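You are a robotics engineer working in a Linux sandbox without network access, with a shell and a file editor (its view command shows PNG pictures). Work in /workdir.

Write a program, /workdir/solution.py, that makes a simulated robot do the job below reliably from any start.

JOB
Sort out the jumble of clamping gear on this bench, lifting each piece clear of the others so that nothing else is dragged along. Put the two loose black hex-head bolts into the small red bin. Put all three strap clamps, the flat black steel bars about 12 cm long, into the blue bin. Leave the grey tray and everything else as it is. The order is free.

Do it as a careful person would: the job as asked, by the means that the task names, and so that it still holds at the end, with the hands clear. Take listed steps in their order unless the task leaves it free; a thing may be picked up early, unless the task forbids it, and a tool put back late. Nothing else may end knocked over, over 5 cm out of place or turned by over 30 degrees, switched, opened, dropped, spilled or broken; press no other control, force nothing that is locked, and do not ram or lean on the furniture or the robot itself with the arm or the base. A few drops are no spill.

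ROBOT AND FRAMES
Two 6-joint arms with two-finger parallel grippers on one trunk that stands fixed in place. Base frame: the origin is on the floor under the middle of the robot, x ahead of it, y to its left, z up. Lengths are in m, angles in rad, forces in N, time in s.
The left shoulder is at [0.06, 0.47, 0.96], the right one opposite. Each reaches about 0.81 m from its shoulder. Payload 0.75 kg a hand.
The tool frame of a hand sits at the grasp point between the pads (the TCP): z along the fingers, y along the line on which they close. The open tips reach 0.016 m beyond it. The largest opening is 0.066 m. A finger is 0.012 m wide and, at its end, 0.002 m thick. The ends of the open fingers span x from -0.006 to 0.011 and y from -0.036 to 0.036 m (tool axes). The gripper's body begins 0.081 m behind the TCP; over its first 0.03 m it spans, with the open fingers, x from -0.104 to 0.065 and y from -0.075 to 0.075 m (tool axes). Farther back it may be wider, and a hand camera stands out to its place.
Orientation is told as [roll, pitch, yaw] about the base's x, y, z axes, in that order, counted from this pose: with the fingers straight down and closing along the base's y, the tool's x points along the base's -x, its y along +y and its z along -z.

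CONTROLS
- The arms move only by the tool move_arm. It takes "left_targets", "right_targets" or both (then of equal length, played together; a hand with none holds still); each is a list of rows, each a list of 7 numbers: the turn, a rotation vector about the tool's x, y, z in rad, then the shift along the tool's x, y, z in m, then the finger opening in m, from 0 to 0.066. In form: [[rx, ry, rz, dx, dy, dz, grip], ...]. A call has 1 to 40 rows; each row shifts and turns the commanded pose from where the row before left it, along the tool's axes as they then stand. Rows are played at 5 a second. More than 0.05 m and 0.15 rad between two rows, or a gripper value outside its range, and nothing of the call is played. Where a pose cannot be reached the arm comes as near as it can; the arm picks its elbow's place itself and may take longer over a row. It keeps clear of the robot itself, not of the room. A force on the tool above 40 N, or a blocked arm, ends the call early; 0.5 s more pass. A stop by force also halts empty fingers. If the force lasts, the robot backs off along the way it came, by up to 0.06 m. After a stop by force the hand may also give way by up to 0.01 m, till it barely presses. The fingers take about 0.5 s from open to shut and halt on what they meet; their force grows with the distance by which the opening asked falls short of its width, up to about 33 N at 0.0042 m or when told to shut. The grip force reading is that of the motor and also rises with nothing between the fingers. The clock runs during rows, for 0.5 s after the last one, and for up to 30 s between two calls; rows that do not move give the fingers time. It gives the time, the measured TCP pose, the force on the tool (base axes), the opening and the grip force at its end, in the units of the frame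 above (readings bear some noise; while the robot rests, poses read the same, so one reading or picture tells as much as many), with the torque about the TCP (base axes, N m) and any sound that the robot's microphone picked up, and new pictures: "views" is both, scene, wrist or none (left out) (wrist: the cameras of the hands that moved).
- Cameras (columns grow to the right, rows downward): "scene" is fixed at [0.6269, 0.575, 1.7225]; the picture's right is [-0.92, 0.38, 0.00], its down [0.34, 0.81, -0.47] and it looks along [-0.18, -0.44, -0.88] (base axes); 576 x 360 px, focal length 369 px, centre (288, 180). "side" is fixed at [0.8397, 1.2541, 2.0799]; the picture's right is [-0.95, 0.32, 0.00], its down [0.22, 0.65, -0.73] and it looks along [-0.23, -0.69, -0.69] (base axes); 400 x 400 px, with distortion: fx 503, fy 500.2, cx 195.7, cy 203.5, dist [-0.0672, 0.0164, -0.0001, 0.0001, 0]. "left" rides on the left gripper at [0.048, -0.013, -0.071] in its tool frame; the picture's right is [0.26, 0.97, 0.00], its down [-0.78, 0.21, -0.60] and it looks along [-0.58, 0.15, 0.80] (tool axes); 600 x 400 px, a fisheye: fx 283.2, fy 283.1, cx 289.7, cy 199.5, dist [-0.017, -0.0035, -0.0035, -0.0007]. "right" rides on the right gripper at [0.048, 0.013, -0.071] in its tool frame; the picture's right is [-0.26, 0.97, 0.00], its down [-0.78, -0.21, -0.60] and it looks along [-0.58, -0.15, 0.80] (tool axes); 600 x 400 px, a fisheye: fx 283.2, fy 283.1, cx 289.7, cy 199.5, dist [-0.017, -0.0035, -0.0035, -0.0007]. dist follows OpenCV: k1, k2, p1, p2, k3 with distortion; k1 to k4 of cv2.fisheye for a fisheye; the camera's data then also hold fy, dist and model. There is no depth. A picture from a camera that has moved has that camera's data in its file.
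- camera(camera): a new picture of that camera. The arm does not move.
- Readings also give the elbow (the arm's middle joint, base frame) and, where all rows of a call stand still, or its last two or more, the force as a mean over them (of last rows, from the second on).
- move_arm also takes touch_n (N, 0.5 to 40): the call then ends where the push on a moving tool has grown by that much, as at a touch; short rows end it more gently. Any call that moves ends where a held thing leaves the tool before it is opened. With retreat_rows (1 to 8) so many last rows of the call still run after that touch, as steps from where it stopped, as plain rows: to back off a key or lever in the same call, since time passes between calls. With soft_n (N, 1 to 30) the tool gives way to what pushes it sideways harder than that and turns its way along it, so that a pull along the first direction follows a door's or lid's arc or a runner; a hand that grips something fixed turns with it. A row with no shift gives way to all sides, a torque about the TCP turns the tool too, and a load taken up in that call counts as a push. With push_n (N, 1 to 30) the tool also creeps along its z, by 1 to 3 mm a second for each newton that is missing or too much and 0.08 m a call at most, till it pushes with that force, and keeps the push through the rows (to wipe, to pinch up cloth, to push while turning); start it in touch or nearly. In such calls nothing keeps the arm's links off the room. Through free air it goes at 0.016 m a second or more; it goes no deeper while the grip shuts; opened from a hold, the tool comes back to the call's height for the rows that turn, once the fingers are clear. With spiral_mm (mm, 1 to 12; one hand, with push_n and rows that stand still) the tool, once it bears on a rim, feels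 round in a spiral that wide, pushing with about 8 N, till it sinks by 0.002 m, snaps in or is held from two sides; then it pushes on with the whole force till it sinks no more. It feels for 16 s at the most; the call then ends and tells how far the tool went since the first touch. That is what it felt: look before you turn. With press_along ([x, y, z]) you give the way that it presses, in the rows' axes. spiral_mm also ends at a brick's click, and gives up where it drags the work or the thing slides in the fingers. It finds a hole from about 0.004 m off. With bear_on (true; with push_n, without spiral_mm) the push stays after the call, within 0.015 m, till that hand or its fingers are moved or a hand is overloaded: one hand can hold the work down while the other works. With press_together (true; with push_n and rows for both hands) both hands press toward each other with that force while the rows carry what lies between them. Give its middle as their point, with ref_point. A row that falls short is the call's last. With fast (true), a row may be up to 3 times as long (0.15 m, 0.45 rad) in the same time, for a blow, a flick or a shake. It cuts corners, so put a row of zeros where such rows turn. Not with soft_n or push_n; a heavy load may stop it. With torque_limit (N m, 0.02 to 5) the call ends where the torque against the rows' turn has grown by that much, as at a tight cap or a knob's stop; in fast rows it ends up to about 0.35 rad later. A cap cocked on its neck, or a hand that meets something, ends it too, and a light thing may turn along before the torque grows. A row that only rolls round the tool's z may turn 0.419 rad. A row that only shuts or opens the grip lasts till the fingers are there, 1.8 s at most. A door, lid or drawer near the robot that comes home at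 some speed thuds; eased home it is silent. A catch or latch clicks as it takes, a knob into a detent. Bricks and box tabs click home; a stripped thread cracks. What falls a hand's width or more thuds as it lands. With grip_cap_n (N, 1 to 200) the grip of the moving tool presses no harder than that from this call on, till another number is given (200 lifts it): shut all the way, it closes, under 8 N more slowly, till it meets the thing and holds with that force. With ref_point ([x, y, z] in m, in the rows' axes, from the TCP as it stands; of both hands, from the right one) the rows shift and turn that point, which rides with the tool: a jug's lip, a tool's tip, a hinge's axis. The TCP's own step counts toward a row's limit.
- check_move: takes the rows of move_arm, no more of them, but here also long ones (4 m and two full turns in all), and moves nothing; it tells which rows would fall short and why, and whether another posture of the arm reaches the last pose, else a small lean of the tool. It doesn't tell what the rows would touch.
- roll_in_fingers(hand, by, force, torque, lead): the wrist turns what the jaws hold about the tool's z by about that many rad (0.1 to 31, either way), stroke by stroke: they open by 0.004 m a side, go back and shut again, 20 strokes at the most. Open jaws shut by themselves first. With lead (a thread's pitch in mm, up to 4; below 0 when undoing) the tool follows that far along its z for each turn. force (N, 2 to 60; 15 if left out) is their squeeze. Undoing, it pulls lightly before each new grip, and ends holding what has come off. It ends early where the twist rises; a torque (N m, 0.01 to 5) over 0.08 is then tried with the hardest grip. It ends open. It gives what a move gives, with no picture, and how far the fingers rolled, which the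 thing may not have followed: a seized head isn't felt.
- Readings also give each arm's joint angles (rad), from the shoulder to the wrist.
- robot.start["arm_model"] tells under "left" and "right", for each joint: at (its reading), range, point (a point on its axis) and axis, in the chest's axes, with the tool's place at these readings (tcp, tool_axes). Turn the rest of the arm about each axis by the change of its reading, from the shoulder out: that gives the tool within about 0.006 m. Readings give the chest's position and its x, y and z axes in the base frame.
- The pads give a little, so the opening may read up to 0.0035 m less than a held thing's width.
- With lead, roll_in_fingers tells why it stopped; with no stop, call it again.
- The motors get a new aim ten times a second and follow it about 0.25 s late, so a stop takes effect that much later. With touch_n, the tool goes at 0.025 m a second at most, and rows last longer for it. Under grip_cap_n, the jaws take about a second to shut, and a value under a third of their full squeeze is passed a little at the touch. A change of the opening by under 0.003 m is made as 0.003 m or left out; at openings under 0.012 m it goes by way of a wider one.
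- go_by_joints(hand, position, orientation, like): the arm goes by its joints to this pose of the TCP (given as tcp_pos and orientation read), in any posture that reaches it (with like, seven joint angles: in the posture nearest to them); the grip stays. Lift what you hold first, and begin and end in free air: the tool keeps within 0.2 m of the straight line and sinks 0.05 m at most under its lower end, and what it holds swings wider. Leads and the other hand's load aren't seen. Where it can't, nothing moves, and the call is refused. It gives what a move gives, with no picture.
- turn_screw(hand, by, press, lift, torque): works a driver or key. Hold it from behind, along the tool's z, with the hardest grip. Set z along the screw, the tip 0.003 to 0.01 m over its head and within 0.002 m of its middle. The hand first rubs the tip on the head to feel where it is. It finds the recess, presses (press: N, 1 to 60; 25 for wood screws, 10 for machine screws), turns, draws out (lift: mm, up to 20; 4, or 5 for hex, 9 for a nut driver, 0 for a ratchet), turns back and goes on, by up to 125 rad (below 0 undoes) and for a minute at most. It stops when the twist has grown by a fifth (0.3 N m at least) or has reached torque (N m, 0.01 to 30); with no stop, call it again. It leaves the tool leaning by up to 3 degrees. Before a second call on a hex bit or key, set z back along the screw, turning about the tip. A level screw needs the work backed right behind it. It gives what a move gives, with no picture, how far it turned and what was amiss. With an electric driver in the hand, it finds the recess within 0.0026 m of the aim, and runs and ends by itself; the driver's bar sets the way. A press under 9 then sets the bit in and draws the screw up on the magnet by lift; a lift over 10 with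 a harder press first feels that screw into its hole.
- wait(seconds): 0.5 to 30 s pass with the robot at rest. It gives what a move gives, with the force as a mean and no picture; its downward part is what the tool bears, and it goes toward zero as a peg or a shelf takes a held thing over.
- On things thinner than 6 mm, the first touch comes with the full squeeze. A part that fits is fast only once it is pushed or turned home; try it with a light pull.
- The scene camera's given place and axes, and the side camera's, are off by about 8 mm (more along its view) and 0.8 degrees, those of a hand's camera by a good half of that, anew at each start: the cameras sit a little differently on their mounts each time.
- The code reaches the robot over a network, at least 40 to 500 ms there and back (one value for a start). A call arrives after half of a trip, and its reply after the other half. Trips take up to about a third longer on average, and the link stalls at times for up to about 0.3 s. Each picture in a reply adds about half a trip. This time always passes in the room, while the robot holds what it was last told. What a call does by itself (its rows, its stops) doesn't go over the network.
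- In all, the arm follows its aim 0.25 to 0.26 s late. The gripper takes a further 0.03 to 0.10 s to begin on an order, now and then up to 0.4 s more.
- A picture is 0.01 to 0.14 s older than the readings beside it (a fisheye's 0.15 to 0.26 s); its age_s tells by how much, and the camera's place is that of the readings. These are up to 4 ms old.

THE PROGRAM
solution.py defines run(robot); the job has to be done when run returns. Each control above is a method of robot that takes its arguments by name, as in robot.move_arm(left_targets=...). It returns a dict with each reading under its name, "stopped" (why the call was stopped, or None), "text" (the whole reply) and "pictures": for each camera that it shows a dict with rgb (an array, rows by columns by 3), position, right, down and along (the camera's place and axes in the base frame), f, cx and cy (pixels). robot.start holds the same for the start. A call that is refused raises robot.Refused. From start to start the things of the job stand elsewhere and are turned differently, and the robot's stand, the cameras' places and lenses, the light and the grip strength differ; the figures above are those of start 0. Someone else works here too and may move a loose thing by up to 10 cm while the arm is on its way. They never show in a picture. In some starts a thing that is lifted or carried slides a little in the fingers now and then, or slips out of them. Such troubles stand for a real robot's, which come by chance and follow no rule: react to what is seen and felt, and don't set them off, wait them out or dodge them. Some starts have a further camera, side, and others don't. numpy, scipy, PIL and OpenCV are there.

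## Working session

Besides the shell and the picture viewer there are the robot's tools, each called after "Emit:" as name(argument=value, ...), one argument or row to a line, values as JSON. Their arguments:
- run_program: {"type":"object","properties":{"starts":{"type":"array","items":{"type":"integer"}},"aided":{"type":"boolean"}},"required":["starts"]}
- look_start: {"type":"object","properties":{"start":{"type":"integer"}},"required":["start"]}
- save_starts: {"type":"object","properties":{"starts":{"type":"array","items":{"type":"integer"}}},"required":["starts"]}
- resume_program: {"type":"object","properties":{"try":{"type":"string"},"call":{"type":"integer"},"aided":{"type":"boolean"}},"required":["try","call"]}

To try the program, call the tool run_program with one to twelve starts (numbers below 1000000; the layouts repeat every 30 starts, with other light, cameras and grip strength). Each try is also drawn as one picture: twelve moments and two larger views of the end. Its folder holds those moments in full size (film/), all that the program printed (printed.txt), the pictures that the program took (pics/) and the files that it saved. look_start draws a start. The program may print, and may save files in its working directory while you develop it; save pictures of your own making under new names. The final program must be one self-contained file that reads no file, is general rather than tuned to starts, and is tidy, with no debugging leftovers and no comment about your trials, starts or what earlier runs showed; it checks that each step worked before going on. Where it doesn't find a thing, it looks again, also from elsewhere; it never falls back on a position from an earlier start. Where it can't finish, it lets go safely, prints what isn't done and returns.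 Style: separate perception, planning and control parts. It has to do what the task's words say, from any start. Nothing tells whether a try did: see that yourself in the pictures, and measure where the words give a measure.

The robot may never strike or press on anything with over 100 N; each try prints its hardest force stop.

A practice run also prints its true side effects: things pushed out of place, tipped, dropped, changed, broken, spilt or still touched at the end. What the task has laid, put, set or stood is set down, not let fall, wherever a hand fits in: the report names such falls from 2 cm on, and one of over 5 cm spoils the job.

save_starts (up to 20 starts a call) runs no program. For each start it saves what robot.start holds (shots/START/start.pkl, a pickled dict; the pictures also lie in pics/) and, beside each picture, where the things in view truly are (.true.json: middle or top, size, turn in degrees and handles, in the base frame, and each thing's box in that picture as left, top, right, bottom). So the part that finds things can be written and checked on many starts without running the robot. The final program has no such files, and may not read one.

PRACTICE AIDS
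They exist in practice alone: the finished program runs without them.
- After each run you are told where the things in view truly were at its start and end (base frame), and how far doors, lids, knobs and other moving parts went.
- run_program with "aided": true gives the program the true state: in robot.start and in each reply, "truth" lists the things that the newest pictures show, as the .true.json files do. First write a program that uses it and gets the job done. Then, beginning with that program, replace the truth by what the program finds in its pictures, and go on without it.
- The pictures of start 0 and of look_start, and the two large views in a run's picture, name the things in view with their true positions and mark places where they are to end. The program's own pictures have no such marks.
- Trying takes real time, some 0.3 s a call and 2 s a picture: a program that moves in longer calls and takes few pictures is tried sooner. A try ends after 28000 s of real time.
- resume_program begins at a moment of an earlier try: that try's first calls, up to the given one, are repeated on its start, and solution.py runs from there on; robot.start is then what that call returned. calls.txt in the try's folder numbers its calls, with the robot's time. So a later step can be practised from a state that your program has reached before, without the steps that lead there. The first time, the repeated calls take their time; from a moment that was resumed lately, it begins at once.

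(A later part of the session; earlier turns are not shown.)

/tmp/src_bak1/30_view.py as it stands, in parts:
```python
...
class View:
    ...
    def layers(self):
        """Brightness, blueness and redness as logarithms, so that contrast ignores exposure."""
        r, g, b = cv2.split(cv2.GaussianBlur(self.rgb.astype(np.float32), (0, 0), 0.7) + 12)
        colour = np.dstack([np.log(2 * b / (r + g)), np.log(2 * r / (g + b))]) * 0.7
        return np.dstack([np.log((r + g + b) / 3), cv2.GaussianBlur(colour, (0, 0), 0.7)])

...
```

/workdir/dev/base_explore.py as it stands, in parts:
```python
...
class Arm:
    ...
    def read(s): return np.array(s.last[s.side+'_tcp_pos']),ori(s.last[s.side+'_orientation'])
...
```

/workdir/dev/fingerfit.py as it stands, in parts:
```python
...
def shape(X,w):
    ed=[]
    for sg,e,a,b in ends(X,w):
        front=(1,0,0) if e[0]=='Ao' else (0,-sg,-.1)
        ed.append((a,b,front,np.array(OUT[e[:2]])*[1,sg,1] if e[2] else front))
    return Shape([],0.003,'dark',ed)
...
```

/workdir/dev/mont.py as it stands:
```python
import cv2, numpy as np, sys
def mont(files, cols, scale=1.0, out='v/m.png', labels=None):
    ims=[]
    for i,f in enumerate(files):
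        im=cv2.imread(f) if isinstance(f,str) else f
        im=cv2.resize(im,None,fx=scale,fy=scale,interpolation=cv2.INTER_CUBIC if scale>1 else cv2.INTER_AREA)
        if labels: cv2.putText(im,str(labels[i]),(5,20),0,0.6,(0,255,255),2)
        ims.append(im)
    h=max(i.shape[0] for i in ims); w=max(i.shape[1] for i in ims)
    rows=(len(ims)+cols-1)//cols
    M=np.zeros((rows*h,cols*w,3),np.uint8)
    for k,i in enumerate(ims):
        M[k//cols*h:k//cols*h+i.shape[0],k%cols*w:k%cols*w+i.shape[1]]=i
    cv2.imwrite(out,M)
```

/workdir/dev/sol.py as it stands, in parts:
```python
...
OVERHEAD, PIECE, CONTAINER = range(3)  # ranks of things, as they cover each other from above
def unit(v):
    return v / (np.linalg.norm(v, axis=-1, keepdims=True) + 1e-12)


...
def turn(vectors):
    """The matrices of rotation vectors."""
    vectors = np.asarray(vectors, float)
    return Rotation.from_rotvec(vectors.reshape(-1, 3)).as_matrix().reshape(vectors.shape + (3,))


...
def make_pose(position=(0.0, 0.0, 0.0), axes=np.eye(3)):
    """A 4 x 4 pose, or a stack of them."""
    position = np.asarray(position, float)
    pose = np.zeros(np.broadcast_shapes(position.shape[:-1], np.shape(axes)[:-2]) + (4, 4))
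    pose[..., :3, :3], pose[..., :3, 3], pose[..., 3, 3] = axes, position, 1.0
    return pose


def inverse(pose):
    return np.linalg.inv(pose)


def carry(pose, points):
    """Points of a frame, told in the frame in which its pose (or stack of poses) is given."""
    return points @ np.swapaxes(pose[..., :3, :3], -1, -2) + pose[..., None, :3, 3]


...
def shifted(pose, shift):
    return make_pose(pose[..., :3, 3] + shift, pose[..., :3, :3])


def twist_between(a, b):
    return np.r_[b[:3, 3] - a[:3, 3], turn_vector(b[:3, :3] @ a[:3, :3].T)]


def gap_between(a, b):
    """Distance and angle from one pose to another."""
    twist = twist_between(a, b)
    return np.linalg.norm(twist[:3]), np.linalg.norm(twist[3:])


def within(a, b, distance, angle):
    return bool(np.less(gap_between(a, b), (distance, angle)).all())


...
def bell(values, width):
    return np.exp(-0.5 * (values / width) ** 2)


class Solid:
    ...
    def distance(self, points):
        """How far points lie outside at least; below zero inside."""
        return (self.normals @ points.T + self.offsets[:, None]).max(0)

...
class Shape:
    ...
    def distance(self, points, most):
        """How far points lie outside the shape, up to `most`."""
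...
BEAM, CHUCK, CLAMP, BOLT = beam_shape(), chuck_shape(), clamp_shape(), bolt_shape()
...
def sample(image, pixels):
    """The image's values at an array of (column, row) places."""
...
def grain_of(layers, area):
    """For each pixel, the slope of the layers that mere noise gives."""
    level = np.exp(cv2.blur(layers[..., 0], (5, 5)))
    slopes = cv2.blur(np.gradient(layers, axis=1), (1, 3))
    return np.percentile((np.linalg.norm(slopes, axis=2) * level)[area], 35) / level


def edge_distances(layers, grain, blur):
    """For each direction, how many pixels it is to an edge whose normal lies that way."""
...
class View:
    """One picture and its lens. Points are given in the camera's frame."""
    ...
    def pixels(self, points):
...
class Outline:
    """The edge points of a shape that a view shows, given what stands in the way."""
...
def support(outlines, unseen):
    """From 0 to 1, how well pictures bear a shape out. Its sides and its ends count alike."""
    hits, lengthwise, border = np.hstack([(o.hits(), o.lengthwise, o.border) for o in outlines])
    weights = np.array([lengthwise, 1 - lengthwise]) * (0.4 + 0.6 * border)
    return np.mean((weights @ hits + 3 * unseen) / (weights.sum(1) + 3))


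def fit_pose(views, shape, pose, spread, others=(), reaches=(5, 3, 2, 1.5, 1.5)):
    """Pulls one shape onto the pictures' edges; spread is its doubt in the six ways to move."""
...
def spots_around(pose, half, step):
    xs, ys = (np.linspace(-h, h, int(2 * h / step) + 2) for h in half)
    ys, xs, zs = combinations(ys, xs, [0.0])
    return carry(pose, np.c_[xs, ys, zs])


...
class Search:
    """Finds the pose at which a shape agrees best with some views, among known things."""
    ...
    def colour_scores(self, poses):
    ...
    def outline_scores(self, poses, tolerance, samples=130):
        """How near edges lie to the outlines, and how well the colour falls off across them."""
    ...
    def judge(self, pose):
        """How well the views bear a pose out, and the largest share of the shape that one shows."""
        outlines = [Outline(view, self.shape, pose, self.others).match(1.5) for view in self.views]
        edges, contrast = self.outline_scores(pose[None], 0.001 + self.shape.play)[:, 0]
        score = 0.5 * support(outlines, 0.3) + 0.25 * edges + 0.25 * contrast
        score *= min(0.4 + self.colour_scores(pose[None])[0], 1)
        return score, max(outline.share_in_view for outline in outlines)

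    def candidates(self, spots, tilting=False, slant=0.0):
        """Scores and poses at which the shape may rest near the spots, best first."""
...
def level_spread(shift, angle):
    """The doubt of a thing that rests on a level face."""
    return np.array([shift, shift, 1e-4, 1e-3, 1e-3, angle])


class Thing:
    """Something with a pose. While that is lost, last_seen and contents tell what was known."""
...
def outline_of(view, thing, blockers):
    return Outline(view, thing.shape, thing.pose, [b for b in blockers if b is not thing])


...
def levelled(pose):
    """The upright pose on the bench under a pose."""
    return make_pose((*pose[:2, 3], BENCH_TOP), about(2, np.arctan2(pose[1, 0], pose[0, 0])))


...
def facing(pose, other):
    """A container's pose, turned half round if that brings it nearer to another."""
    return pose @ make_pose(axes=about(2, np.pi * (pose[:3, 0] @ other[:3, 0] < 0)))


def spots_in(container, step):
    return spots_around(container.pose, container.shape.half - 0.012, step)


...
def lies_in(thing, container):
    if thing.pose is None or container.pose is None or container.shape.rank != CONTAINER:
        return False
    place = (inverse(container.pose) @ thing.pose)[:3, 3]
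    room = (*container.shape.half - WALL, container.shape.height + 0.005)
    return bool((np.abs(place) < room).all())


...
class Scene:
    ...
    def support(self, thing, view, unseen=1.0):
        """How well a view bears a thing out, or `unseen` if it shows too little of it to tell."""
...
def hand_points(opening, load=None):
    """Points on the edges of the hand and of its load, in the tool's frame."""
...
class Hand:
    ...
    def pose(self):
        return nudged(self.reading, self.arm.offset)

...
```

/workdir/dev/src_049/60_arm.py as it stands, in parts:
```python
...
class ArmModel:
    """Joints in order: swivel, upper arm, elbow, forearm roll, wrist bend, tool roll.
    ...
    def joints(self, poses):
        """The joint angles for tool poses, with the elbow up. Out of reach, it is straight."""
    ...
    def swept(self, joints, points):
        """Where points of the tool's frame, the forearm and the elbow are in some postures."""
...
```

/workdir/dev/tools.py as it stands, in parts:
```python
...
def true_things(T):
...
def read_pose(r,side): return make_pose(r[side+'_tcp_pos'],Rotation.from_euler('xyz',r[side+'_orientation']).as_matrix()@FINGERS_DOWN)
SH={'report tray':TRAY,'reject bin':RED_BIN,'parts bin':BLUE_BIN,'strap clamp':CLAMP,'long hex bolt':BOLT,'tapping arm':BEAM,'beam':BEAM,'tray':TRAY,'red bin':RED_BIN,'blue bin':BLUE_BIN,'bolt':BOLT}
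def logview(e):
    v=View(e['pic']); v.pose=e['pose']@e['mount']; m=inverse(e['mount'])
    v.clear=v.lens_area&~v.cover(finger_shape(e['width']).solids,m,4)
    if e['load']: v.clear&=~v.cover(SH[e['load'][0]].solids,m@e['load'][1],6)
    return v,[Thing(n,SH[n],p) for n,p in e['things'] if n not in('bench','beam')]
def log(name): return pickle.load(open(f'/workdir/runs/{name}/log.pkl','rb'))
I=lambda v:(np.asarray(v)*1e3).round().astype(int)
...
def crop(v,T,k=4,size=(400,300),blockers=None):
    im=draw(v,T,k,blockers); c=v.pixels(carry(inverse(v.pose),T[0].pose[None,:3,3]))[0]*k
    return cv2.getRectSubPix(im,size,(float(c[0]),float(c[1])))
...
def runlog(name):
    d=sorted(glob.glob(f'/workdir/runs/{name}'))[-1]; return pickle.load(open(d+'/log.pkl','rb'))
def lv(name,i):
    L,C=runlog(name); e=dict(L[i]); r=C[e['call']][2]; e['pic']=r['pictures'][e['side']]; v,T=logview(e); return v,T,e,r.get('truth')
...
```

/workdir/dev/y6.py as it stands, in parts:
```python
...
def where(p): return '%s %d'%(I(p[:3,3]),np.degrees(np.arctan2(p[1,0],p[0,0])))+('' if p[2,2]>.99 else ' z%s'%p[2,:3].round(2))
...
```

```bash
cd /workdir && cat src/60_arm.py; export OMP_NUM_THREADS=1; cat > dev/z1.py <<'E'
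"""z1.py run call : clearance of hand and arm from the beam along the rows of a call"""
from tools import *
name,c=sys.argv[1],int(sys.argv[2])
L,C=runlog(name); e=[e for e in L if e['call']<c][-1]; side=e['side']
arm=ArmModel(C[0][2],side); mot=ArmModel(C[0][2],side); arm.offset=twist_between(e['reading'],e['pose'])
beam=dict(e['things'])['tapping arm']; tb=[t.pose for t in true_things(C[0][2]['truth']) if t.name=='beam'][0]
pts=hand_points(e['width'])
def show(tag,q):
    sw=arm.swept(q[None],pts)[0]; out=[]
    for b in (beam,tb):
        d=BEAM.bulk.distance(carry(inverse(b),sw),.1); k=d.argmin(); out.append('%d mm pt %d/%d %s at %s'%(d[k]*1e3,k,len(pts),I(pts[k]) if k<len(pts) else '',I(carry(inverse(b),sw[k:k+1])[0])))
    print(tag,I(q),*out,sep=' | ')
p=read_pose(C[c-1][2],side); show('before',mot.joints(p))
for i,r in enumerate(C[c][1][side+'_targets']):
    p=p@make_pose(r[3:6],turn(r[:3])); show(i,mot.joints(p))
show('after',mot.joints(read_pose(C[c][2],side))); show('next',mot.joints(read_pose(C[c+2][2],side)))
E
PYTHONPATH=dev:$PYTHONPATH python3 dev/z1.py 051_start244 181; ls runs/051_start244/film
```

```text
# --------------------------------------------------------------------------------------
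# Planning: what an arm reaches
# --------------------------------------------------------------------------------------

SWIVEL, UPPER, ELBOW = range(3)
STRETCHED = 0.8  # elbow bend under which the joints' friction reads as a large force
EASY_ELBOW = 0.55  # a load is carried with that much bend, where the hand can make up for it
FOREARM_POINTS = box((-0.02, 0.02), (-0.033, 0.033), np.linspace(0.06, 0.26, 9))
ELBOW_POINTS = np.array([(x - 0.05, y, 0.02) for x, y in ring(0.062, 16)])


class ArmModel:
    """Joints in order: swivel, upper arm, elbow, forearm roll, wrist bend, tool roll.

    Upper arm and elbow lower the tool as they grow. offset is the twist that leads from
    the tool's pose by the joints to its true pose.
    """

    def __init__(self, start, side):
        model = start["arm_model"][side]
        shoulder, elbow, wrist = np.array(model["point"])[[1, 3, 5]]
        self.shoulder, self.offset = shoulder + start["chest position"], np.zeros(6)
        self.upper, self.fore, self.hand = (
            np.linalg.norm(v) for v in (elbow - shoulder, wrist - elbow, model["tcp"] - wrist))
        ahead = np.cross(model["axis"][1], UP)
        crank = np.arctan2((elbow - shoulder) @ ahead, (elbow - shoulder) @ UP) - model["at"][1]
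        self.limits = np.delete(np.array(model["range"]), 2, axis=0)
        self.limits[UPPER] = 0.2, self.limits[UPPER, 1] + crank  # chucks hang behind the shoulders
        self.limits[ELBOW] = 0.27, self.limits[ELBOW, 1] - crank  # a straight elbow locks
        self.limits[4, 0] = 0.2  # a straight wrist would make both rolls swing

    def joints(self, poses):
        """The joint angles for tool poses, with the elbow up. Out of reach, it is straight."""
        poses = nudged(poses, -self.offset)
        wrist = poses[..., :3, 3] - self.hand * poses[..., :3, 2] - self.shoulder
        x, y, z = np.moveaxis(wrist, -1, 0)
        excess = (wrist ** 2).sum(-1) - self.upper ** 2 - self.fore ** 2
        elbow = angle_of(excess / (2 * self.upper * self.fore))
        upper = (np.arctan2(np.hypot(x, y), z)
                 - np.arctan2(self.fore * np.sin(elbow), self.upper + self.fore * np.cos(elbow)))
        return self.with_wrist(np.arctan2(y, x), upper, elbow, poses[..., :3, :3])

    @staticmethod
    def with_wrist(swivel, upper, elbow, axes):
        """The three given joint angles, followed by the three that give the tool these axes."""
        r = about(1, -upper - elbow) @ about(2, -swivel) @ axes
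        return np.stack([swivel, upper, elbow, np.arctan2(r[..., 1, 2], r[..., 0, 2]),
                         angle_of(r[..., 2, 2]), np.arctan2(r[..., 2, 1], -r[..., 2, 0])], -1)

    @staticmethod
    def tool_axes(joints):
        swivel, upper, elbow, roll, bend, twist = np.moveaxis(joints, -1, 0)
        return (about(2, swivel) @ about(1, upper + elbow)
                @ about(2, roll) @ about(1, bend) @ about(2, twist))

    def wrist_place(self, swivel, upper, elbow):
        """Where the wrist is, seen from the shoulder."""
        links = self.upper * about(1, upper) + self.fore * about(1, upper + elbow)
        return (about(2, swivel) @ links)[..., 2]

    def tool_pose(self, joints):
        axes = self.tool_axes(joints)
        wrist = self.shoulder + self.wrist_place(*np.moveaxis(joints, -1, 0)[:3])
        return nudged(make_pose(wrist + self.hand * axes[..., 2], axes), self.offset)

    def swept(self, joints, points):
        """Where points of the tool's frame, the forearm and the elbow are in some postures."""
        swivel, upper, elbow = np.moveaxis(joints, -1, 0)[:3]
        upper_arm, forearm = about(2, swivel) @ about(1, np.array([upper, upper + elbow]))
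        place = self.shoulder + self.upper * upper_arm[..., 2]
        return np.concatenate([carry(self.tool_pose(joints), points),
                               carry(make_pose(place, forearm), FOREARM_POINTS),
                               carry(make_pose(place, upper_arm), ELBOW_POINTS)], -2)

    def leeway(self, joints):
        """The angle that is left to the nearest end of a joint's range."""
        return np.minimum(joints - self.limits[:, 0], self.limits[:, 1] - joints).min(-1)

    def strain(self, joints):
        """A cost for postures near the ends of the arm's reach; infinite beyond them."""
        leeway = self.leeway(joints)
        stretch = np.maximum((STRETCHED + 0.05, 0.5) - joints[..., ELBOW, None], 0) ** 2 @ (3, 70)
        return np.where(leeway > 0, np.maximum(1 - leeway / 0.2, 0) ** 2 + stretch, np.inf)

    def hand_in_plane(self, joints):
        """From the wrist to the tool in the arm's plane, as a complex number: up, and outward."""
        axes = about(2, -joints[..., SWIVEL]) @ self.tool_axes(joints)
        return self.hand * (axes[..., 2, 2] + 1j * axes[..., 0, 2])

    def leaning(self, joints, upper, elbow, lean):
        """A posture with another upper arm and elbow, and the hand turned in the arm's plane."""
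        swivel = joints[..., SWIVEL]
        axes = about(2, swivel) @ about(1, lean) @ about(2, -swivel) @ self.tool_axes(joints)
        return self.with_wrist(swivel, upper, elbow, axes)

    def with_upper_arm(self, joints, least):
        """The same tool position with the upper arm's angle kept above least; the hand leans."""
        upper, elbow, hand = joints[..., UPPER], joints[..., ELBOW], self.hand_in_plane(joints)
        held = np.maximum(upper, least)
        span = (self.upper * (np.exp(1j * upper) - np.exp(1j * held))
                + self.fore * np.exp(1j * (upper + elbow)) + hand)
        cosine = (self.fore ** 2 + abs(span) ** 2 - abs(hand) ** 2) / (2 * self.fore * abs(span))
        slope = np.angle(span) % (2 * np.pi) - angle_of(cosine)
        lean = np.angle((span - self.fore * np.exp(1j * slope)) / hand)
        leaning = self.leaning(joints, held, slope - held, lean)
        return np.where((held > upper)[..., None], leaning, joints)

    def with_elbow(self, joints, least):
        """The same tool position with the elbow's bend kept above least; the hand swings aside."""
        swivel, upper, elbow = np.moveaxis(joints, -1, 0)[:3]
        bent, axes = np.maximum(elbow, least), self.tool_axes(joints)
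        tool = self.wrist_place(swivel, upper, elbow) + self.hand * axes[..., 2]
        x, y, z = np.moveaxis(tool, -1, 0)
        reach, _, height = np.moveaxis(self.wrist_place(0.0, upper, bent), -1, 0)
        cosine = ((reach ** 2 + x ** 2 + y ** 2 + (z - height) ** 2 - self.hand ** 2)
                  / (2 * reach * np.hypot(x, y)))
        bearing = np.arctan2(y, x)
        swivel = bearing + np.copysign(angle_of(cosine), swivel - bearing)
        swing = np.cross(axes[..., 2], unit(tool - self.wrist_place(swivel, upper, bent)))
        swing = unit(swing) * np.arcsin(np.linalg.norm(swing, axis=-1, keepdims=True).clip(0, 1))
        return self.with_wrist(swivel, upper, bent, turn(swing) @ axes)

    def raised(self, joints, heights):
        """The tool lifted by the elbow. Where that would come too straight, the hand leans out."""
        upper, elbow, hand = joints[..., UPPER], joints[..., ELBOW], self.hand_in_plane(joints)
        wanted = np.cos(upper + elbow) + heights / self.fore
        slope = np.maximum(angle_of(wanted), upper + np.minimum(elbow, EASY_ELBOW))
        rest = (wanted - np.cos(slope)) * self.fore
        lean = angle_of((hand.real + rest) / abs(hand)) - np.angle(hand) % (2 * np.pi)
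        return self.leaning(joints, upper, slope - upper, lean * (rest > 1e-6))

    def stepped(self, path):
        """A path on which a stretched arm moves its upper arm and elbow in turn, rising first.

        Moved against each other there, their friction would add up to a stop on force.
        """
        steps = np.diff(path, axis=0)
        opposed = ((steps[:, UPPER] * steps[:, ELBOW] < -1e-6)
                   & (np.minimum(path[1:, ELBOW], path[:-1, ELBOW]) < STRETCHED))
        parts, first = [path[:1]], 0
        while first < len(steps):
            last = first + 1
            while (opposed[first] and last < len(steps) and opposed[last]
                   and abs(path[last + 1, ELBOW] - path[first, ELBOW]) < 0.17):
                last += 1
            if opposed[first]:
                middle = (path[first] + path[last]) / 2
                top = np.minimum(path[first], path[last])
                axes = self.tool_axes(middle)
                parts.append([self.with_wrist(middle[SWIVEL], top[UPPER], top[ELBOW], axes)])
            parts.append(path[last:last + 1])
            first = last
        return np.concatenate(parts)
00_0s.png
01_52s.png
02_108s.png
03_137s.png
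04_173s.png
05_252s.png
06_306s.png
07_360s.png
08_426s.png
09_503s.png
10_608s.png
11_683s.pngTraceback (most recent call last):
  File "/workdir/dev/z1.py", line 13, in <module>
    p=read_pose(C[c-1][2],side); show('before',mot.joints(p))
  File "/workdir/dev/tools.py", line 29, in read_pose
    def read_pose(r,side): return make_pose(r[side+'_tcp_pos'],Rotation.from_euler('xyz',r[side+'_orientation']).as_matrix()@FINGERS_DOWN)
                                            ~^^^^^^^^^^^^^^^^^
KeyError: 'left_tcp_pos'
```

```bash
cd /workdir && export OMP_NUM_THREADS=1; sed -i 's/read_pose(C\[c-1\]\[2\],side)/e["reading"]/' dev/z1.py; PYTHONPATH=dev:$PYTHONPATH python3 dev/z1.py 051_start244 181
```

```text
before | [ -753  1122   619  -238  1106 -2194] | 33 mm pt 249/538 [  20  -60 -125] at [-160  -86  209] | 35 mm pt 249/538 [  20  -60 -125] at [-155  -88  209]
0 | [ -745  1122   575  -243  1124 -2205] | 27 mm pt 32/538 [  20  -60 -120] at [-162  -80  219] | 29 mm pt 32/538 [  20  -60 -120] at [-158  -82  219]
1 | [ -716  1122   562  -274  1025 -2190] | 17 mm pt 32/538 [  20  -60 -120] at [-179  -70  232] | 19 mm pt 32/538 [  20  -60 -120] at [-175  -72  232]
2 | [ -687  1122   549  -303   940 -2183] | 6 mm pt 33/538 [  20  -60 -108] at [-194  -57  235] | 6 mm pt 33/538 [  20  -60 -108] at [-189  -59  235]
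3 | [ -646  1122   548  -344   879 -2180] | 0 mm pt 33/538 [  20  -60 -108] at [-220  -51  242] | 0 mm pt 33/538 [  20  -60 -108] at [-216  -53  241]
4 | [ -605  1122   546  -375   854 -2201] | -2 mm pt 266/538 [ 65 -24 -81] at [-186  -35  245] | -2 mm pt 266/538 [ 65 -24 -81] at [-181  -37  244]
5 | [ -563  1122   544  -398   864 -2228] | -2 mm pt 266/538 [ 65 -24 -81] at [-215  -30  245] | -2 mm pt 266/538 [ 65 -24 -81] at [-211  -32  245]
6 | [ -521  1123   543  -418   889 -2260] | -1 mm pt 266/538 [ 65 -24 -81] at [-244  -28  243] | -1 mm pt 266/538 [ 65 -24 -81] at [-240  -30  243]
7 | [ -480  1123   541  -439   904 -2292] | -1 mm pt 266/538 [ 65 -24 -81] at [-274  -26  243] | 0 mm pt 266/538 [ 65 -24 -81] at [-269  -28  243]
8 | [ -438  1123   539  -459   919 -2325] | 0 mm pt 267/538 [ 65  24 -81] at [-262  -50  243] | 0 mm pt 267/538 [ 65  24 -81] at [-257  -52  242]
9 | [ -438  1123   539  -459   919 -2325] | 0 mm pt 267/538 [ 65  24 -81] at [-262  -50  243] | 0 mm pt 267/538 [ 65  24 -81] at [-257  -52  242]
after | [ -491  1119   518  -469   938 -2290] | -11 mm pt 266/538 [ 65 -24 -81] at [-263  -27  253] | -11 mm pt 266/538 [ 65 -24 -81] at [-259  -29  253]
next | [ -430  1119   523  -491  1056 -2426] | -1 mm pt 152/538 [ 65  18 -81] at [-270  -52  244] | 0 mm pt 153/538 [ 65   6 -81] at [-276  -48  242]
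```

```bash
cd /workdir && export OMP_NUM_THREADS=1; grep -l "looks/" dev/*.py; cat dev/x2.py 2>/dev/null | head -30; PYTHONPATH=dev:$PYTHONPATH python3 -c "
from tools import *
v,T,e,tr=lv('051_start244',3)
ims=[]
for k,(lo,hi) in enumerate([(3.2,4.6),(-.15,.05),(-.05,.15)]):
    ims.append(np.clip((v.layers[...,k]-lo)/(hi-lo)*255,0,255).astype(np.uint8))
ims.append((v.edge_distances.min(0)<.5).astype(np.uint8)*255)
cv2.imwrite('v/b244.png',np.vstack([np.hstack(ims[:2]),np.hstack(ims[2:])]))
print(v.rgb[75:115:3,330:336].mean(1).round()); print(v.layers[75:115:2,333].round(3)); print(v.grain[95,333])
g=np.gradient(v.layers,axis=1)[40:70,330:370]; print(g.std((0,1)))
"
```

```text
dev/x2.py
dev/x3.py
dev/x4.py
dev/x5.py
dev/x6.py
dev/x9.py
"""cache of logged looks: first looks (search) and watch looks, with the pieces' poses"""
from tools import *
out=[]
for d in sorted(glob.glob('/workdir/runs/*/log.pkl')):
    name=d.split('/')[-2]
    if name<'014' or name[:3] in('027','028'): continue
    L,C=runlog(name)
    def entry(i):
        e={k:L[i][k] for k in('pose','mount','width','load','things','side')}; e['pic']=C[L[i]['call']][2]['pictures'][e['side']]; e['i']=i; return e
    watch=[]
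    for i,e in enumerate(L):
        if e['load'] or e['pose'][2,3]>.9: continue
        e=entry(i)
        if name=='031_start208' and i>38:
            if abs(e['pose'][0,3]-.42)>.02 or i>50: continue
            tr=[p for n,p in e['things'] if n=='tray'][0]; t0=[p for n,p in L[38]['things'] if n=='tray'][0]
            c=[p for n,p in L[38]['things'] if n=='strap clamp']
            e['things']=[(n,p) for n,p in e['things'] if n!='strap clamp' or p[0,3]>.5]+[('strap clamp',tr@inverse(t0)@make_pose([.424,.106,.7965],about(2,np.radians(178))))]
        k=[j for j,(n,p) in enumerate(e['things']) if n in('strap clamp','bolt') and np.linalg.norm(p[:2,3]-e['pose'][:2,3])<.025]
        if k: e['k']=k[0]; watch.append(e)
    pickle.dump(dict(first=[entry(0),entry(1)],watch=watch),open('/workdir/dev/looks/%s.pkl'%name,'wb'))
    print(name[4:],len(watch),end='; ')
[[44. 44. 38.]
 [40. 39. 36.]
 [38. 37. 34.]
 [36. 34. 32.]
 [26. 27. 25.]
 [23. 23. 19.]
 [22. 22. 19.]
 [22. 23. 20.]
 [23. 22. 22.]
 [29. 25. 24.]
 [40. 38. 31.]
 [60. 56. 48.]
 [61. 57. 50.]
 [63. 57. 51.]]
[[ 4.007 -0.076  0.034]
 [ 3.96  -0.065  0.046]
 [ 3.965 -0.06   0.051]
 [ 3.895 -0.054  0.042]
 [ 3.845 -0.063  0.038]
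 [ 3.784 -0.05   0.03 ]
 [ 3.653 -0.047  0.023]
 [ 3.599 -0.075  0.052]
 [ 3.546 -0.082  0.043]
 [ 3.503 -0.084  0.03 ]
 [ 3.472 -0.073  0.039]
 [ 3.604 -0.03   0.019]
 [ 3.556 -0.023  0.025]
 [ 3.492 -0.06   0.059]
 [ 3.695 -0.085  0.081]
 [ 3.872 -0.128  0.087]
 [ 4.095 -0.123  0.089]
 [ 4.209 -0.116  0.09 ]
 [ 4.219 -0.106  0.084]
 [ 4.199 -0.113  0.101]]
0.018556073
[0.013 0.004 0.003]
```

View /workdir/v/b244.png

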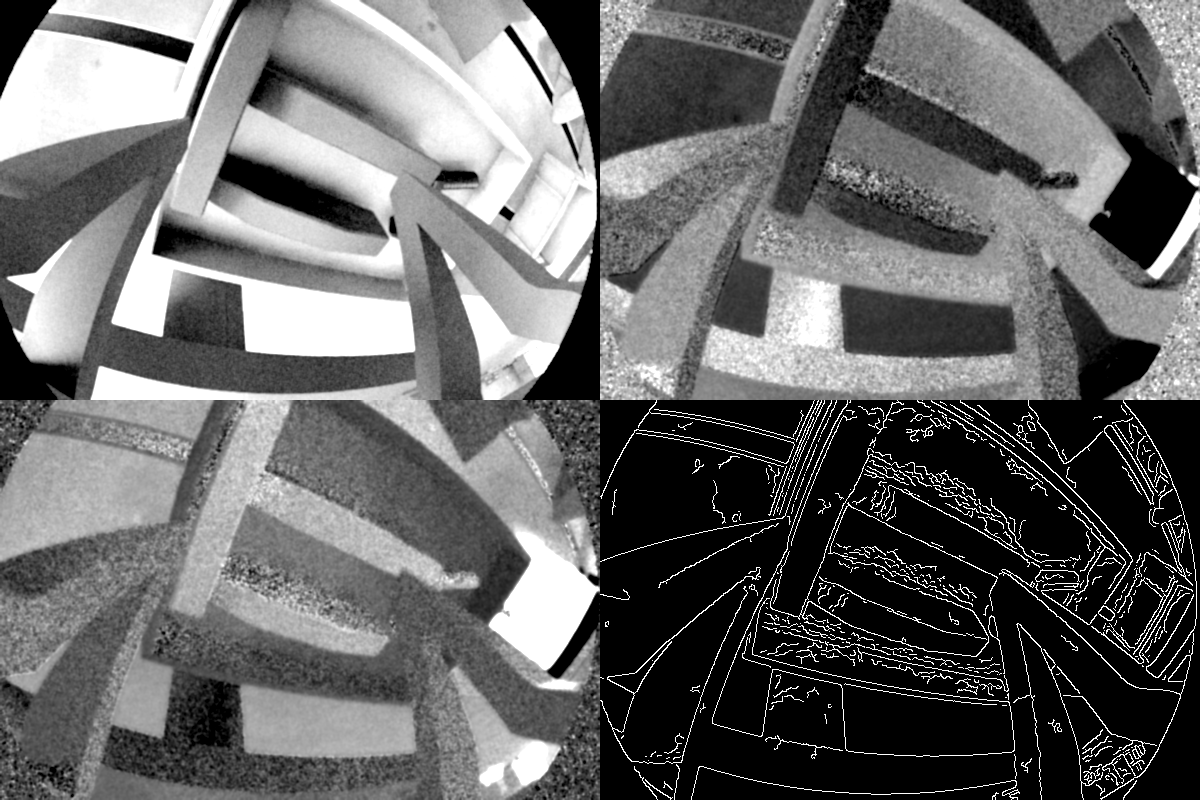

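```bash
cd /workdir && export OMP_NUM_THREADS=1; mkdir -p dev/bench; cat > dev/z2.py <<'E'
"""z2.py part : benchmark of logged looks with true piece poses (aided logs) -> bench/*.pkl"""
from tools import *
import os
part=int(sys.argv[1]); names=[d.split('/')[-2] for d in sorted(glob.glob('/workdir/runs/*/log.pkl'))]
names=[n for n in names if n>='014' and n[:3] not in('022','023','024','025','027','046','047','048')]
for name in names[part::2]:
    L,C=runlog(name)
    if not C[0][2].get('truth') or len(L)<12: continue
    out=[]
    for i,l in enumerate(L):
        r=C[l['call']][2]
        if 'pictures' not in r or l['side'] not in r['pictures']: continue
        e={k:l[k] for k in('pose','mount','width','load','side')}; e['pic']=r['pictures'][e['side']]; e['i']=i
        fix=[(n,p) for n,p in l['things'] if n in('tray','blue bin','red bin','tapping arm')]
        A=true_things(r['truth']); offs=[]
        for n,p in fix:
            for t in A:
                if t.shape is SH[n] and t.shape.rank==CONTAINER: offs.append((np.linalg.norm(p[:2,3]-e['pose'][:2,3]),facing(p,t.pose)@inverse(t.pose),t.pose))
        if not offs: continue
        _,D,tp=min(offs,key=lambda o:o[0])
        if gap_between(D@tp,tp)[0]>.015: continue
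        P=[];ok=True
        for t in A:
            if t.shape.rank!=PIECE: continue
            if e['load'] and gap_between(t.pose,e['pose']@e['load'][1])[0]<.03: continue
            if abs(t.pose[2,3]-(.7965 if t.shape is CLAMP else .7907))>.0016: ok=False
            P.append(('strap clamp' if t.shape is CLAMP else 'bolt',D@t.pose))
        if ok and P: e['things']=fix+P; out.append(e)
    pickle.dump(out,open('/workdir/dev/bench/%s.pkl'%name,'wb'))
    v=View(C[L[0]['call']][2]['pictures'][L[0]['side']]); lv_=np.exp(v.layers[...,0])
    print(name,len(out),'L%.0f g%.2f'%(np.median(lv_[40:180,200:400]),np.median((v.grain*lv_)[v.lens_area])),end='; ',flush=True)
E
cd dev; (PYTHONPATH=.:$PYTHONPATH python3 z2.py 0 > /tmp/z2a & PYTHONPATH=.:$PYTHONPATH python3 z2.py 1 > /tmp/z2b; wait); cat /tmp/z2a /tmp/z2b | sed 's/_start/_/g'; du -sh bench
```

```text
014_0 34 L80 g0.82; 014_22 40 L59 g0.34; 015_15 34 L64 g0.48; 015_18 35 L76 g0.62; 015_29 34 L77 g0.48; 016_17 34 L66 g0.48; 016_35 21 L64 g0.46; 017_48 13 L76 g0.71; 017_8 48 L53 g0.35; 018_38 43 L72 g0.57; 018_8 36 L53 g0.35; 020_109 33 L75 g0.79; 020_96 34 L63 g0.51; 020_99 43 L68 g0.36; 021_110 40 L73 g0.60; 021_113 45 L64 g0.34; 021_95 35 L80 g0.60; 026_115 39 L75 g0.63; 026_117 41 L74 g0.56; 026_159 36 L79 g0.48; 028_14 23 L61 g0.59; 037_228 34 L59 g0.55; 041_228 4 L108 g0.62; 051_244 64 L54 g0.68; 014_11 34 L87 g0.59; 014_3 34 L54 g0.67; 015_17 14 L66 g0.47; 015_28 35 L84 g0.57; 015_5 14 L74 g0.41; 016_2 38 L67 g0.42; 016_8 22 L53 g0.35; 017_5 40 L75 g0.41; 018_18 36 L75 g0.61; 018_4 38 L62 g0.60; 020_104 34 L74 g0.51; 020_91 34 L71 g0.41; 020_97 35 L76 g0.45; 021_106 37 L66 g0.48; 021_111 34 L70 g0.70; 021_129 38 L74 g0.59; 026_114 37 L59 g0.38; 026_116 39 L57 g0.44; 026_125 40 L78 g0.71; 028_11 22 L88 g0.60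; 028_20 22 L64 g0.76; 043_233 34 L57 g0.49; 051_245 33 L84 g0.78; 1.1G	bench
```

```bash
cd /workdir && export OMP_NUM_THREADS=1; cat > dev/z3.py <<'E'
"""z3.py part : cases = (look, piece, ghosts in its container, phantoms on the bench)"""
from tools import *
part=int(sys.argv[1]); rng=np.random.default_rng(part); out=[]
for f in sorted(glob.glob('bench/*.pkl'))[part::2]:
    E=pickle.load(open(f,'rb')); want=30 if any(s in f for s in('244','245','start3.','start20.')) else 8; n=0
    for j in rng.permutation(len(E)):
        e=E[j]; v,T=logview(e)
        K=[k for k,t in enumerate(T) if t.shape.rank==PIECE and np.linalg.norm(v.pose[:3,3]-t.pose[:3,3])<.28 and outline_of(v,t,T).share_in_view>.45]
        for k in rng.permutation(K)[:2 if want>10 else 1]:
            t=T[k]; O=[o for o in T if o is not t]; box_=[c for c in T if lies_in(t,c)]
            if not box_: continue
            F=Search([v],t.shape,t.pose[:3,3],O).candidates(spots_in(box_[0],t.shape.step))
            G=Search([v],t.shape,t.pose[:3,3],T).candidates(spots_around(levelled(e['pose']),(.12,.12),t.shape.step)) if n%2 else []
            out.append(dict(e,run=f[6:-4],k=k,box=box_[0].name,found=F,phantoms=G[:3])); n+=1
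        if n>=want: break
pickle.dump(out,open('cases%d.pkl'%part,'wb')); print(len(out))
E
cd dev; time (PYTHONPATH=.:$PYTHONPATH python3 z3.py 0 & PYTHONPATH=.:$PYTHONPATH python3 z3.py 1; wait)
```

```text
215
243
real	6m13.538s
user	11m6.523s
sys	0m19.408s
```

```bash
cd /workdir && export OMP_NUM_THREADS=1; cat > dev/z4.py <<'E'
"""z4.py 'A=1;B=2' ... : judges variants (dev/var.py with these settings) on the cases"""
from tools import *
import sol
CASES=sum((pickle.load(open('cases%d.pkl'%i,'rb')) for i in(0,1)),[])
for var in sys.argv[1:]:
    if var!='asis': exec(open('var.py').read().replace('#SET',var),sol.__dict__)
    R=[]; rng=np.random.default_rng(0)
    for e in CASES:
        v,T=logview(e); t=T[e['k']]; O=[o for o in T if o is not t]; sh=t.shape
        s=Search([v],sh,t.pose[:3,3],O)
        fit=lambda p,O=O:fit_pose([v],sh,p,level_spread(.003,.05),O,(3,2,1.5))
        sup=lambda p:support([Outline(v,sh,p,O).match(1.5)],.65)
        same=lambda p:within(p,t.pose,.008,.2)
        ps=[fit(p) for p in [t.pose]+[p for _,p in e['found'] if same(p)][:1]]; sc=[s.judge(p)[0] for p in ps]; p=ps[np.argmax(sc)]
        gs=[fit(q) for _,q in [f for f in e['found'] if gap_between(f[1],t.pose)[0]>.008][:2]]
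        g=max([s.judge(q)[0] for q in gs if not same(q)],default=0)
        a=rng.random()*7; moved=shifted(p,.025*np.array([np.cos(a),np.sin(a),0])); slid=p@make_pose((.015*rng.choice([-1,1]),0,0))
        ph=Search([v],sh,t.pose[:3,3],T).judge(fit(e['phantoms'][0][1],T))[0] if e['phantoms'] else np.nan
        R.append((sup(p),max(sc),g,sup(moved),sup(slid),ph))
    R=np.array(R); np.save('/tmp/z4_%s.npy'%var,R); print('==',var)
    kinds=np.array([e['things'][e['k']][0][0]+':'+e['box'][:3] for e in CASES]); dim=np.array(['244' in e['run'] or '245' in e['run'] or e['run'].endswith('t3') for e in CASES])
    pc=lambda x,q:' '.join('%.2f'%y for y in np.nanpercentile(x,q)).replace('0.','.')
    for k,m in [(k,kinds==k) for k in sorted(set(kinds))]+[('dim s',dim&np.char.startswith(kinds,'s'))]:
        A=R[m]; print(k,'%3d'%len(A),'sup',pc(A[:,0],[3,15,50]),'| moved',pc(A[:,3],[50,90]),'slid',pc(A[:,4],[50,90]),'| score',pc(A[:,1],[3,15,50]),'lead',pc(A[:,1]-A[:,2],[3,15,50]),'| phantom',pc(A[:,5],[50,90,100]),flush=True)
E
cat > dev/var.py <<'E'
GAIN=1.0; RAMP=0.0; LONG=0; FAINT=3.0; HALF=0.04; CG=1.0; HP=0.0; BL=0.0
#SET
def edge_layers(layers,gain):
    b,bl,rd=cv2.split(layers)
    warm=(rd-bl)*0.707
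    if BL: warm=cv2.GaussianBlur(warm,(0,0),BL)
    warm=warm+(gain-1)*np.clip(warm,-0.05,0.25)
    return np.dstack([b,warm,(rd+bl)*0.707])
if '_vi' not in globals(): _vi=View.__init__
def vinit(self,picture):
    _vi(self,picture)
    self.plain=self.layers
    if self.fisheye:
        if CG!=1 or HP:
            L=edge_layers(self.layers,CG)
            if HP: L=L-HP*cv2.GaussianBlur(L,(0,0),5)
            self.edge_distances=edge_distances(L,grain_of(L,self.lens_area),0.9)
        self.layers=edge_layers(self.layers,GAIN); self.grain=grain_of(self.layers,self.lens_area)
View.__init__=vinit
def match(self, reach):
        view = self.view
        to_camera = inverse(view.pose)
        here, ahead, beside = (view.pixels(carry(to_camera, self.points + 1e-4 * step))
                               for step in (0.0, self.tangents, self.across))
        along = unit(ahead - here)
        normal = along[:, ::-1] * [1, -1]
        scale = ((beside - here) * normal).sum(1) / 1e-4
        normal *= np.sign(scale)[:, None]
        self.pixels, self.normal, self.scale = here, normal, np.abs(scale) + 1e-9
        steps = np.arange(-int(2.5 * reach) - 3, int(2.5 * reach) + 4)
        if LONG:
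            stride = np.clip(LONG*1e-3 * np.linalg.norm(ahead-here,axis=1)/1e-4, 0.75, 2.5)[:,None]*along
            places = here[:, None, None] + normal[:, None, None] * steps[:, None, None] + stride[:, None, None] * np.arange(-2,3)[:, None]
        else:
            places = (here[:, None, None] + normal[:, None, None] * steps[:, None, None]
                  + along[:, None, None] * np.array([-1.5, 0, 1.5])[:, None])
        profile = sample(view.layers, places).mean(2)
        slopes=(profile[:, :-2] - profile[:, 2:])/2
        if RAMP and len(here): slopes=slopes-RAMP*np.median(slopes,axis=1,keepdims=True)
        strength = np.linalg.norm(slopes, axis=2)
        left, mid, right = strength[:, :-2], strength[:, 1:-1], strength[:, 2:]
        faint = np.maximum(sample(view.grain, here)[:, None] * FAINT, 0.012)
        peak = (mid >= left) & (mid > right) & (mid > faint)
        quality = peak * mid / (mid + HALF)
        if self.tint in view.tints:
            tint = sample(view.tints[self.tint], places).mean(2)
            expected = tint[:, 1:-3] - tint[:, 3:-1] > 0.5 * mid
            quality *= np.where(expected | ~self.tinted[:, None], 1.0, 0.3)
        sharpness = np.maximum(2 * mid - left - right, 1e-9)
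        offsets = steps[2:-2] + peak * 0.5 * (right - left) / sharpness
        best = np.arange(len(here)), (quality * bell(offsets, reach)).argmax(1)
        self.offsets, self.quality = offsets[best], quality[best]
        self.weights = (self.quality / (1 + (self.offsets / reach) ** 2) ** 2
                        / ((0.8 * reach / self.scale) ** 2 + 0.001 ** 2))
        return self
Outline.match=match
E
cd dev; time (PYTHONPATH=.:$PYTHONPATH python3 z4.py asis 'GAIN=2.5' > /tmp/za & PYTHONPATH=.:$PYTHONPATH python3 z4.py 'LONG=1;FAINT=2.2' 'GAIN=2.5;LONG=1;FAINT=2.2;CG=2.5;HP=.6' > /tmp/zb; wait); cat /tmp/za /tmp/zb
```

```text
== asis
b:red  48 sup .59 .71 .78 | moved .19 .33 slid .45 .61 | score .48 .56 .62 lead -.02 .04 .13 | phantom .46 .56 .59
b:tra 174 sup .74 .79 .85 | moved .21 .41 slid .51 .61 | score .65 .71 .76 lead .08 .13 .19 | phantom .43 .51 .57
s:blu  84 sup .49 .58 .70 | moved .26 .43 slid .45 .60 | score .38 .52 .64 lead -.00 .06 .16 | phantom .48 .56 .68
s:tra 152 sup .56 .67 .74 | moved .25 .38 slid .48 .60 | score .45 .57 .66 lead -.03 .04 .15 | phantom .50 .61 .71
dim s  50 sup .46 .58 .70 | moved .26 .44 slid .45 .58 | score .40 .52 .61 lead -.00 .06 .16 | phantom .47 .61 .63
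== GAIN=2.5
b:red  48 sup .55 .68 .76 | moved .16 .29 slid .44 .59 | score .47 .56 .61 lead -.01 .05 .12 | phantom .45 .55 .58
b:tra 174 sup .75 .78 .85 | moved .20 .40 slid .49 .61 | score .65 .71 .76 lead .10 .14 .20 | phantom .42 .51 .58
s:blu  84 sup .47 .59 .70 | moved .23 .42 slid .46 .61 | score .38 .52 .63 lead -.01 .07 .16 | phantom .48 .56 .68
s:tra 152 sup .56 .68 .76 | moved .23 .34 slid .48 .61 | score .42 .57 .66 lead -.02 .05 .16 | phantom .49 .59 .70
dim s  50 sup .46 .58 .72 | moved .23 .41 slid .46 .58 | score .39 .52 .61 lead .01 .07 .15 | phantom .47 .59 .64
== LONG=1;FAINT=2.2
b:red  48 sup .66 .71 .78 | moved .21 .38 slid .49 .62 | score .50 .56 .62 lead -.03 .03 .11 | phantom .46 .57 .58
b:tra 174 sup .76 .79 .85 | moved .23 .43 slid .53 .63 | score .65 .71 .76 lead .09 .13 .19 | phantom .44 .52 .58
s:blu  84 sup .53 .59 .71 | moved .28 .44 slid .47 .61 | score .38 .53 .65 lead -.00 .06 .16 | phantom .48 .57 .68
s:tra 152 sup .58 .68 .76 | moved .27 .39 slid .48 .61 | score .45 .57 .66 lead -.04 .04 .14 | phantom .51 .61 .69
dim s  50 sup .52 .59 .73 | moved .29 .43 slid .47 .59 | score .41 .54 .63 lead -.01 .05 .15 | phantom .47 .61 .64
== GAIN=2.5;LONG=1;FAINT=2.2;CG=2.5;HP=.6
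b:red  48 sup .60 .70 .78 | moved .19 .33 slid .47 .60 | score .50 .56 .62 lead -.01 .04 .11 | phantom .45 .56 .58
b:tra 174 sup .76 .79 .85 | moved .22 .42 slid .51 .62 | score .65 .72 .76 lead .09 .13 .20 | phantom .43 .51 .58
s:blu  84 sup .51 .61 .71 | moved .26 .44 slid .47 .64 | score .39 .54 .65 lead -.06 .08 .15 | phantom .48 .57 .68
s:tra 152 sup .56 .69 .76 | moved .25 .38 slid .49 .60 | score .46 .58 .67 lead -.02 .05 .15 | phantom .51 .61 .71
dim s  50 sup .48 .62 .73 | moved .26 .42 slid .47 .59 | score .40 .56 .63 lead .00 .08 .15 | phantom .47 .60 .64
real	3m3.219s
user	5m23.119s
sys	0m2.373s
```

```bash
cd /workdir && export OMP_NUM_THREADS=1; cat > dev/z5.py <<'E'
from tools import *
CASES=sum((pickle.load(open('cases%d.pkl'%i,'rb')) for i in(0,1)),[]); R=np.load('/tmp/z4_asis.npy')
cl=[i for i,e in enumerate(CASES) if e['things'][e['k']][0][0]=='s']
ims=[]
def tile(v,sh,p,O,tag):
    s=Search([v],sh,p[:3,3],O); e_,c_=s.outline_scores(p[None],.001)[:,0]
    t=Thing('x',sh,p); im=crop(v,[t],1,(300,220),O+[t]); im=np.clip(im*1.4,0,255).astype(np.uint8)
    cv2.putText(im,'%s s%.2f e%.2f c%.2f k%.2f'%(tag,support([Outline(v,sh,p,O).match(1.5)],.3),e_,c_,s.colour_scores(p[None])[0]),(2,12),0,.42,(0,255,255),1); ims.append(im)
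for i in sorted(cl,key=lambda i:R[i,1])[:24:2]:
    e=CASES[i]; v,T=logview(e); t=T[e['k']]; O=[o for o in T if o is not t]
    tile(v,CLAMP,fit_pose([v],CLAMP,t.pose,level_spread(.003,.05),O,(3,2,1.5)),O,e['run'][9:]+'/%d'%e['i'])
for i in sorted(cl,key=lambda i:-np.nan_to_num(R[i,5]))[:8:2]:
    e=CASES[i]; v,T=logview(e); tile(v,CLAMP,e['phantoms'][0][1],T,'PH')
cv2.imwrite('/workdir/v/c.png',np.vstack([np.hstack(ims[i:i+4]) for i in range(0,16,4)]))
for i in sorted(cl,key=lambda i:-np.nan_to_num(R[i,5]))[:25]:
    s,p=CASES[i]['phantoms'][0]; print('%.2f%s'%(s,'U' if p[2,2]>.9 else 'T'),end=' ')
E
cd dev; PYTHONPATH=.:$PYTHONPATH python3 z5.py
```

```text
0.70T 0.68U 0.66T 0.64T 0.63T 0.60T 0.61T 0.62T 0.61T 0.61T 0.60T 0.59U 0.58T 0.57T 0.61U 0.58T 0.58U 0.58T 0.58U 0.56U 0.56T 0.58T 0.56T 0.56T 0.55U 
```

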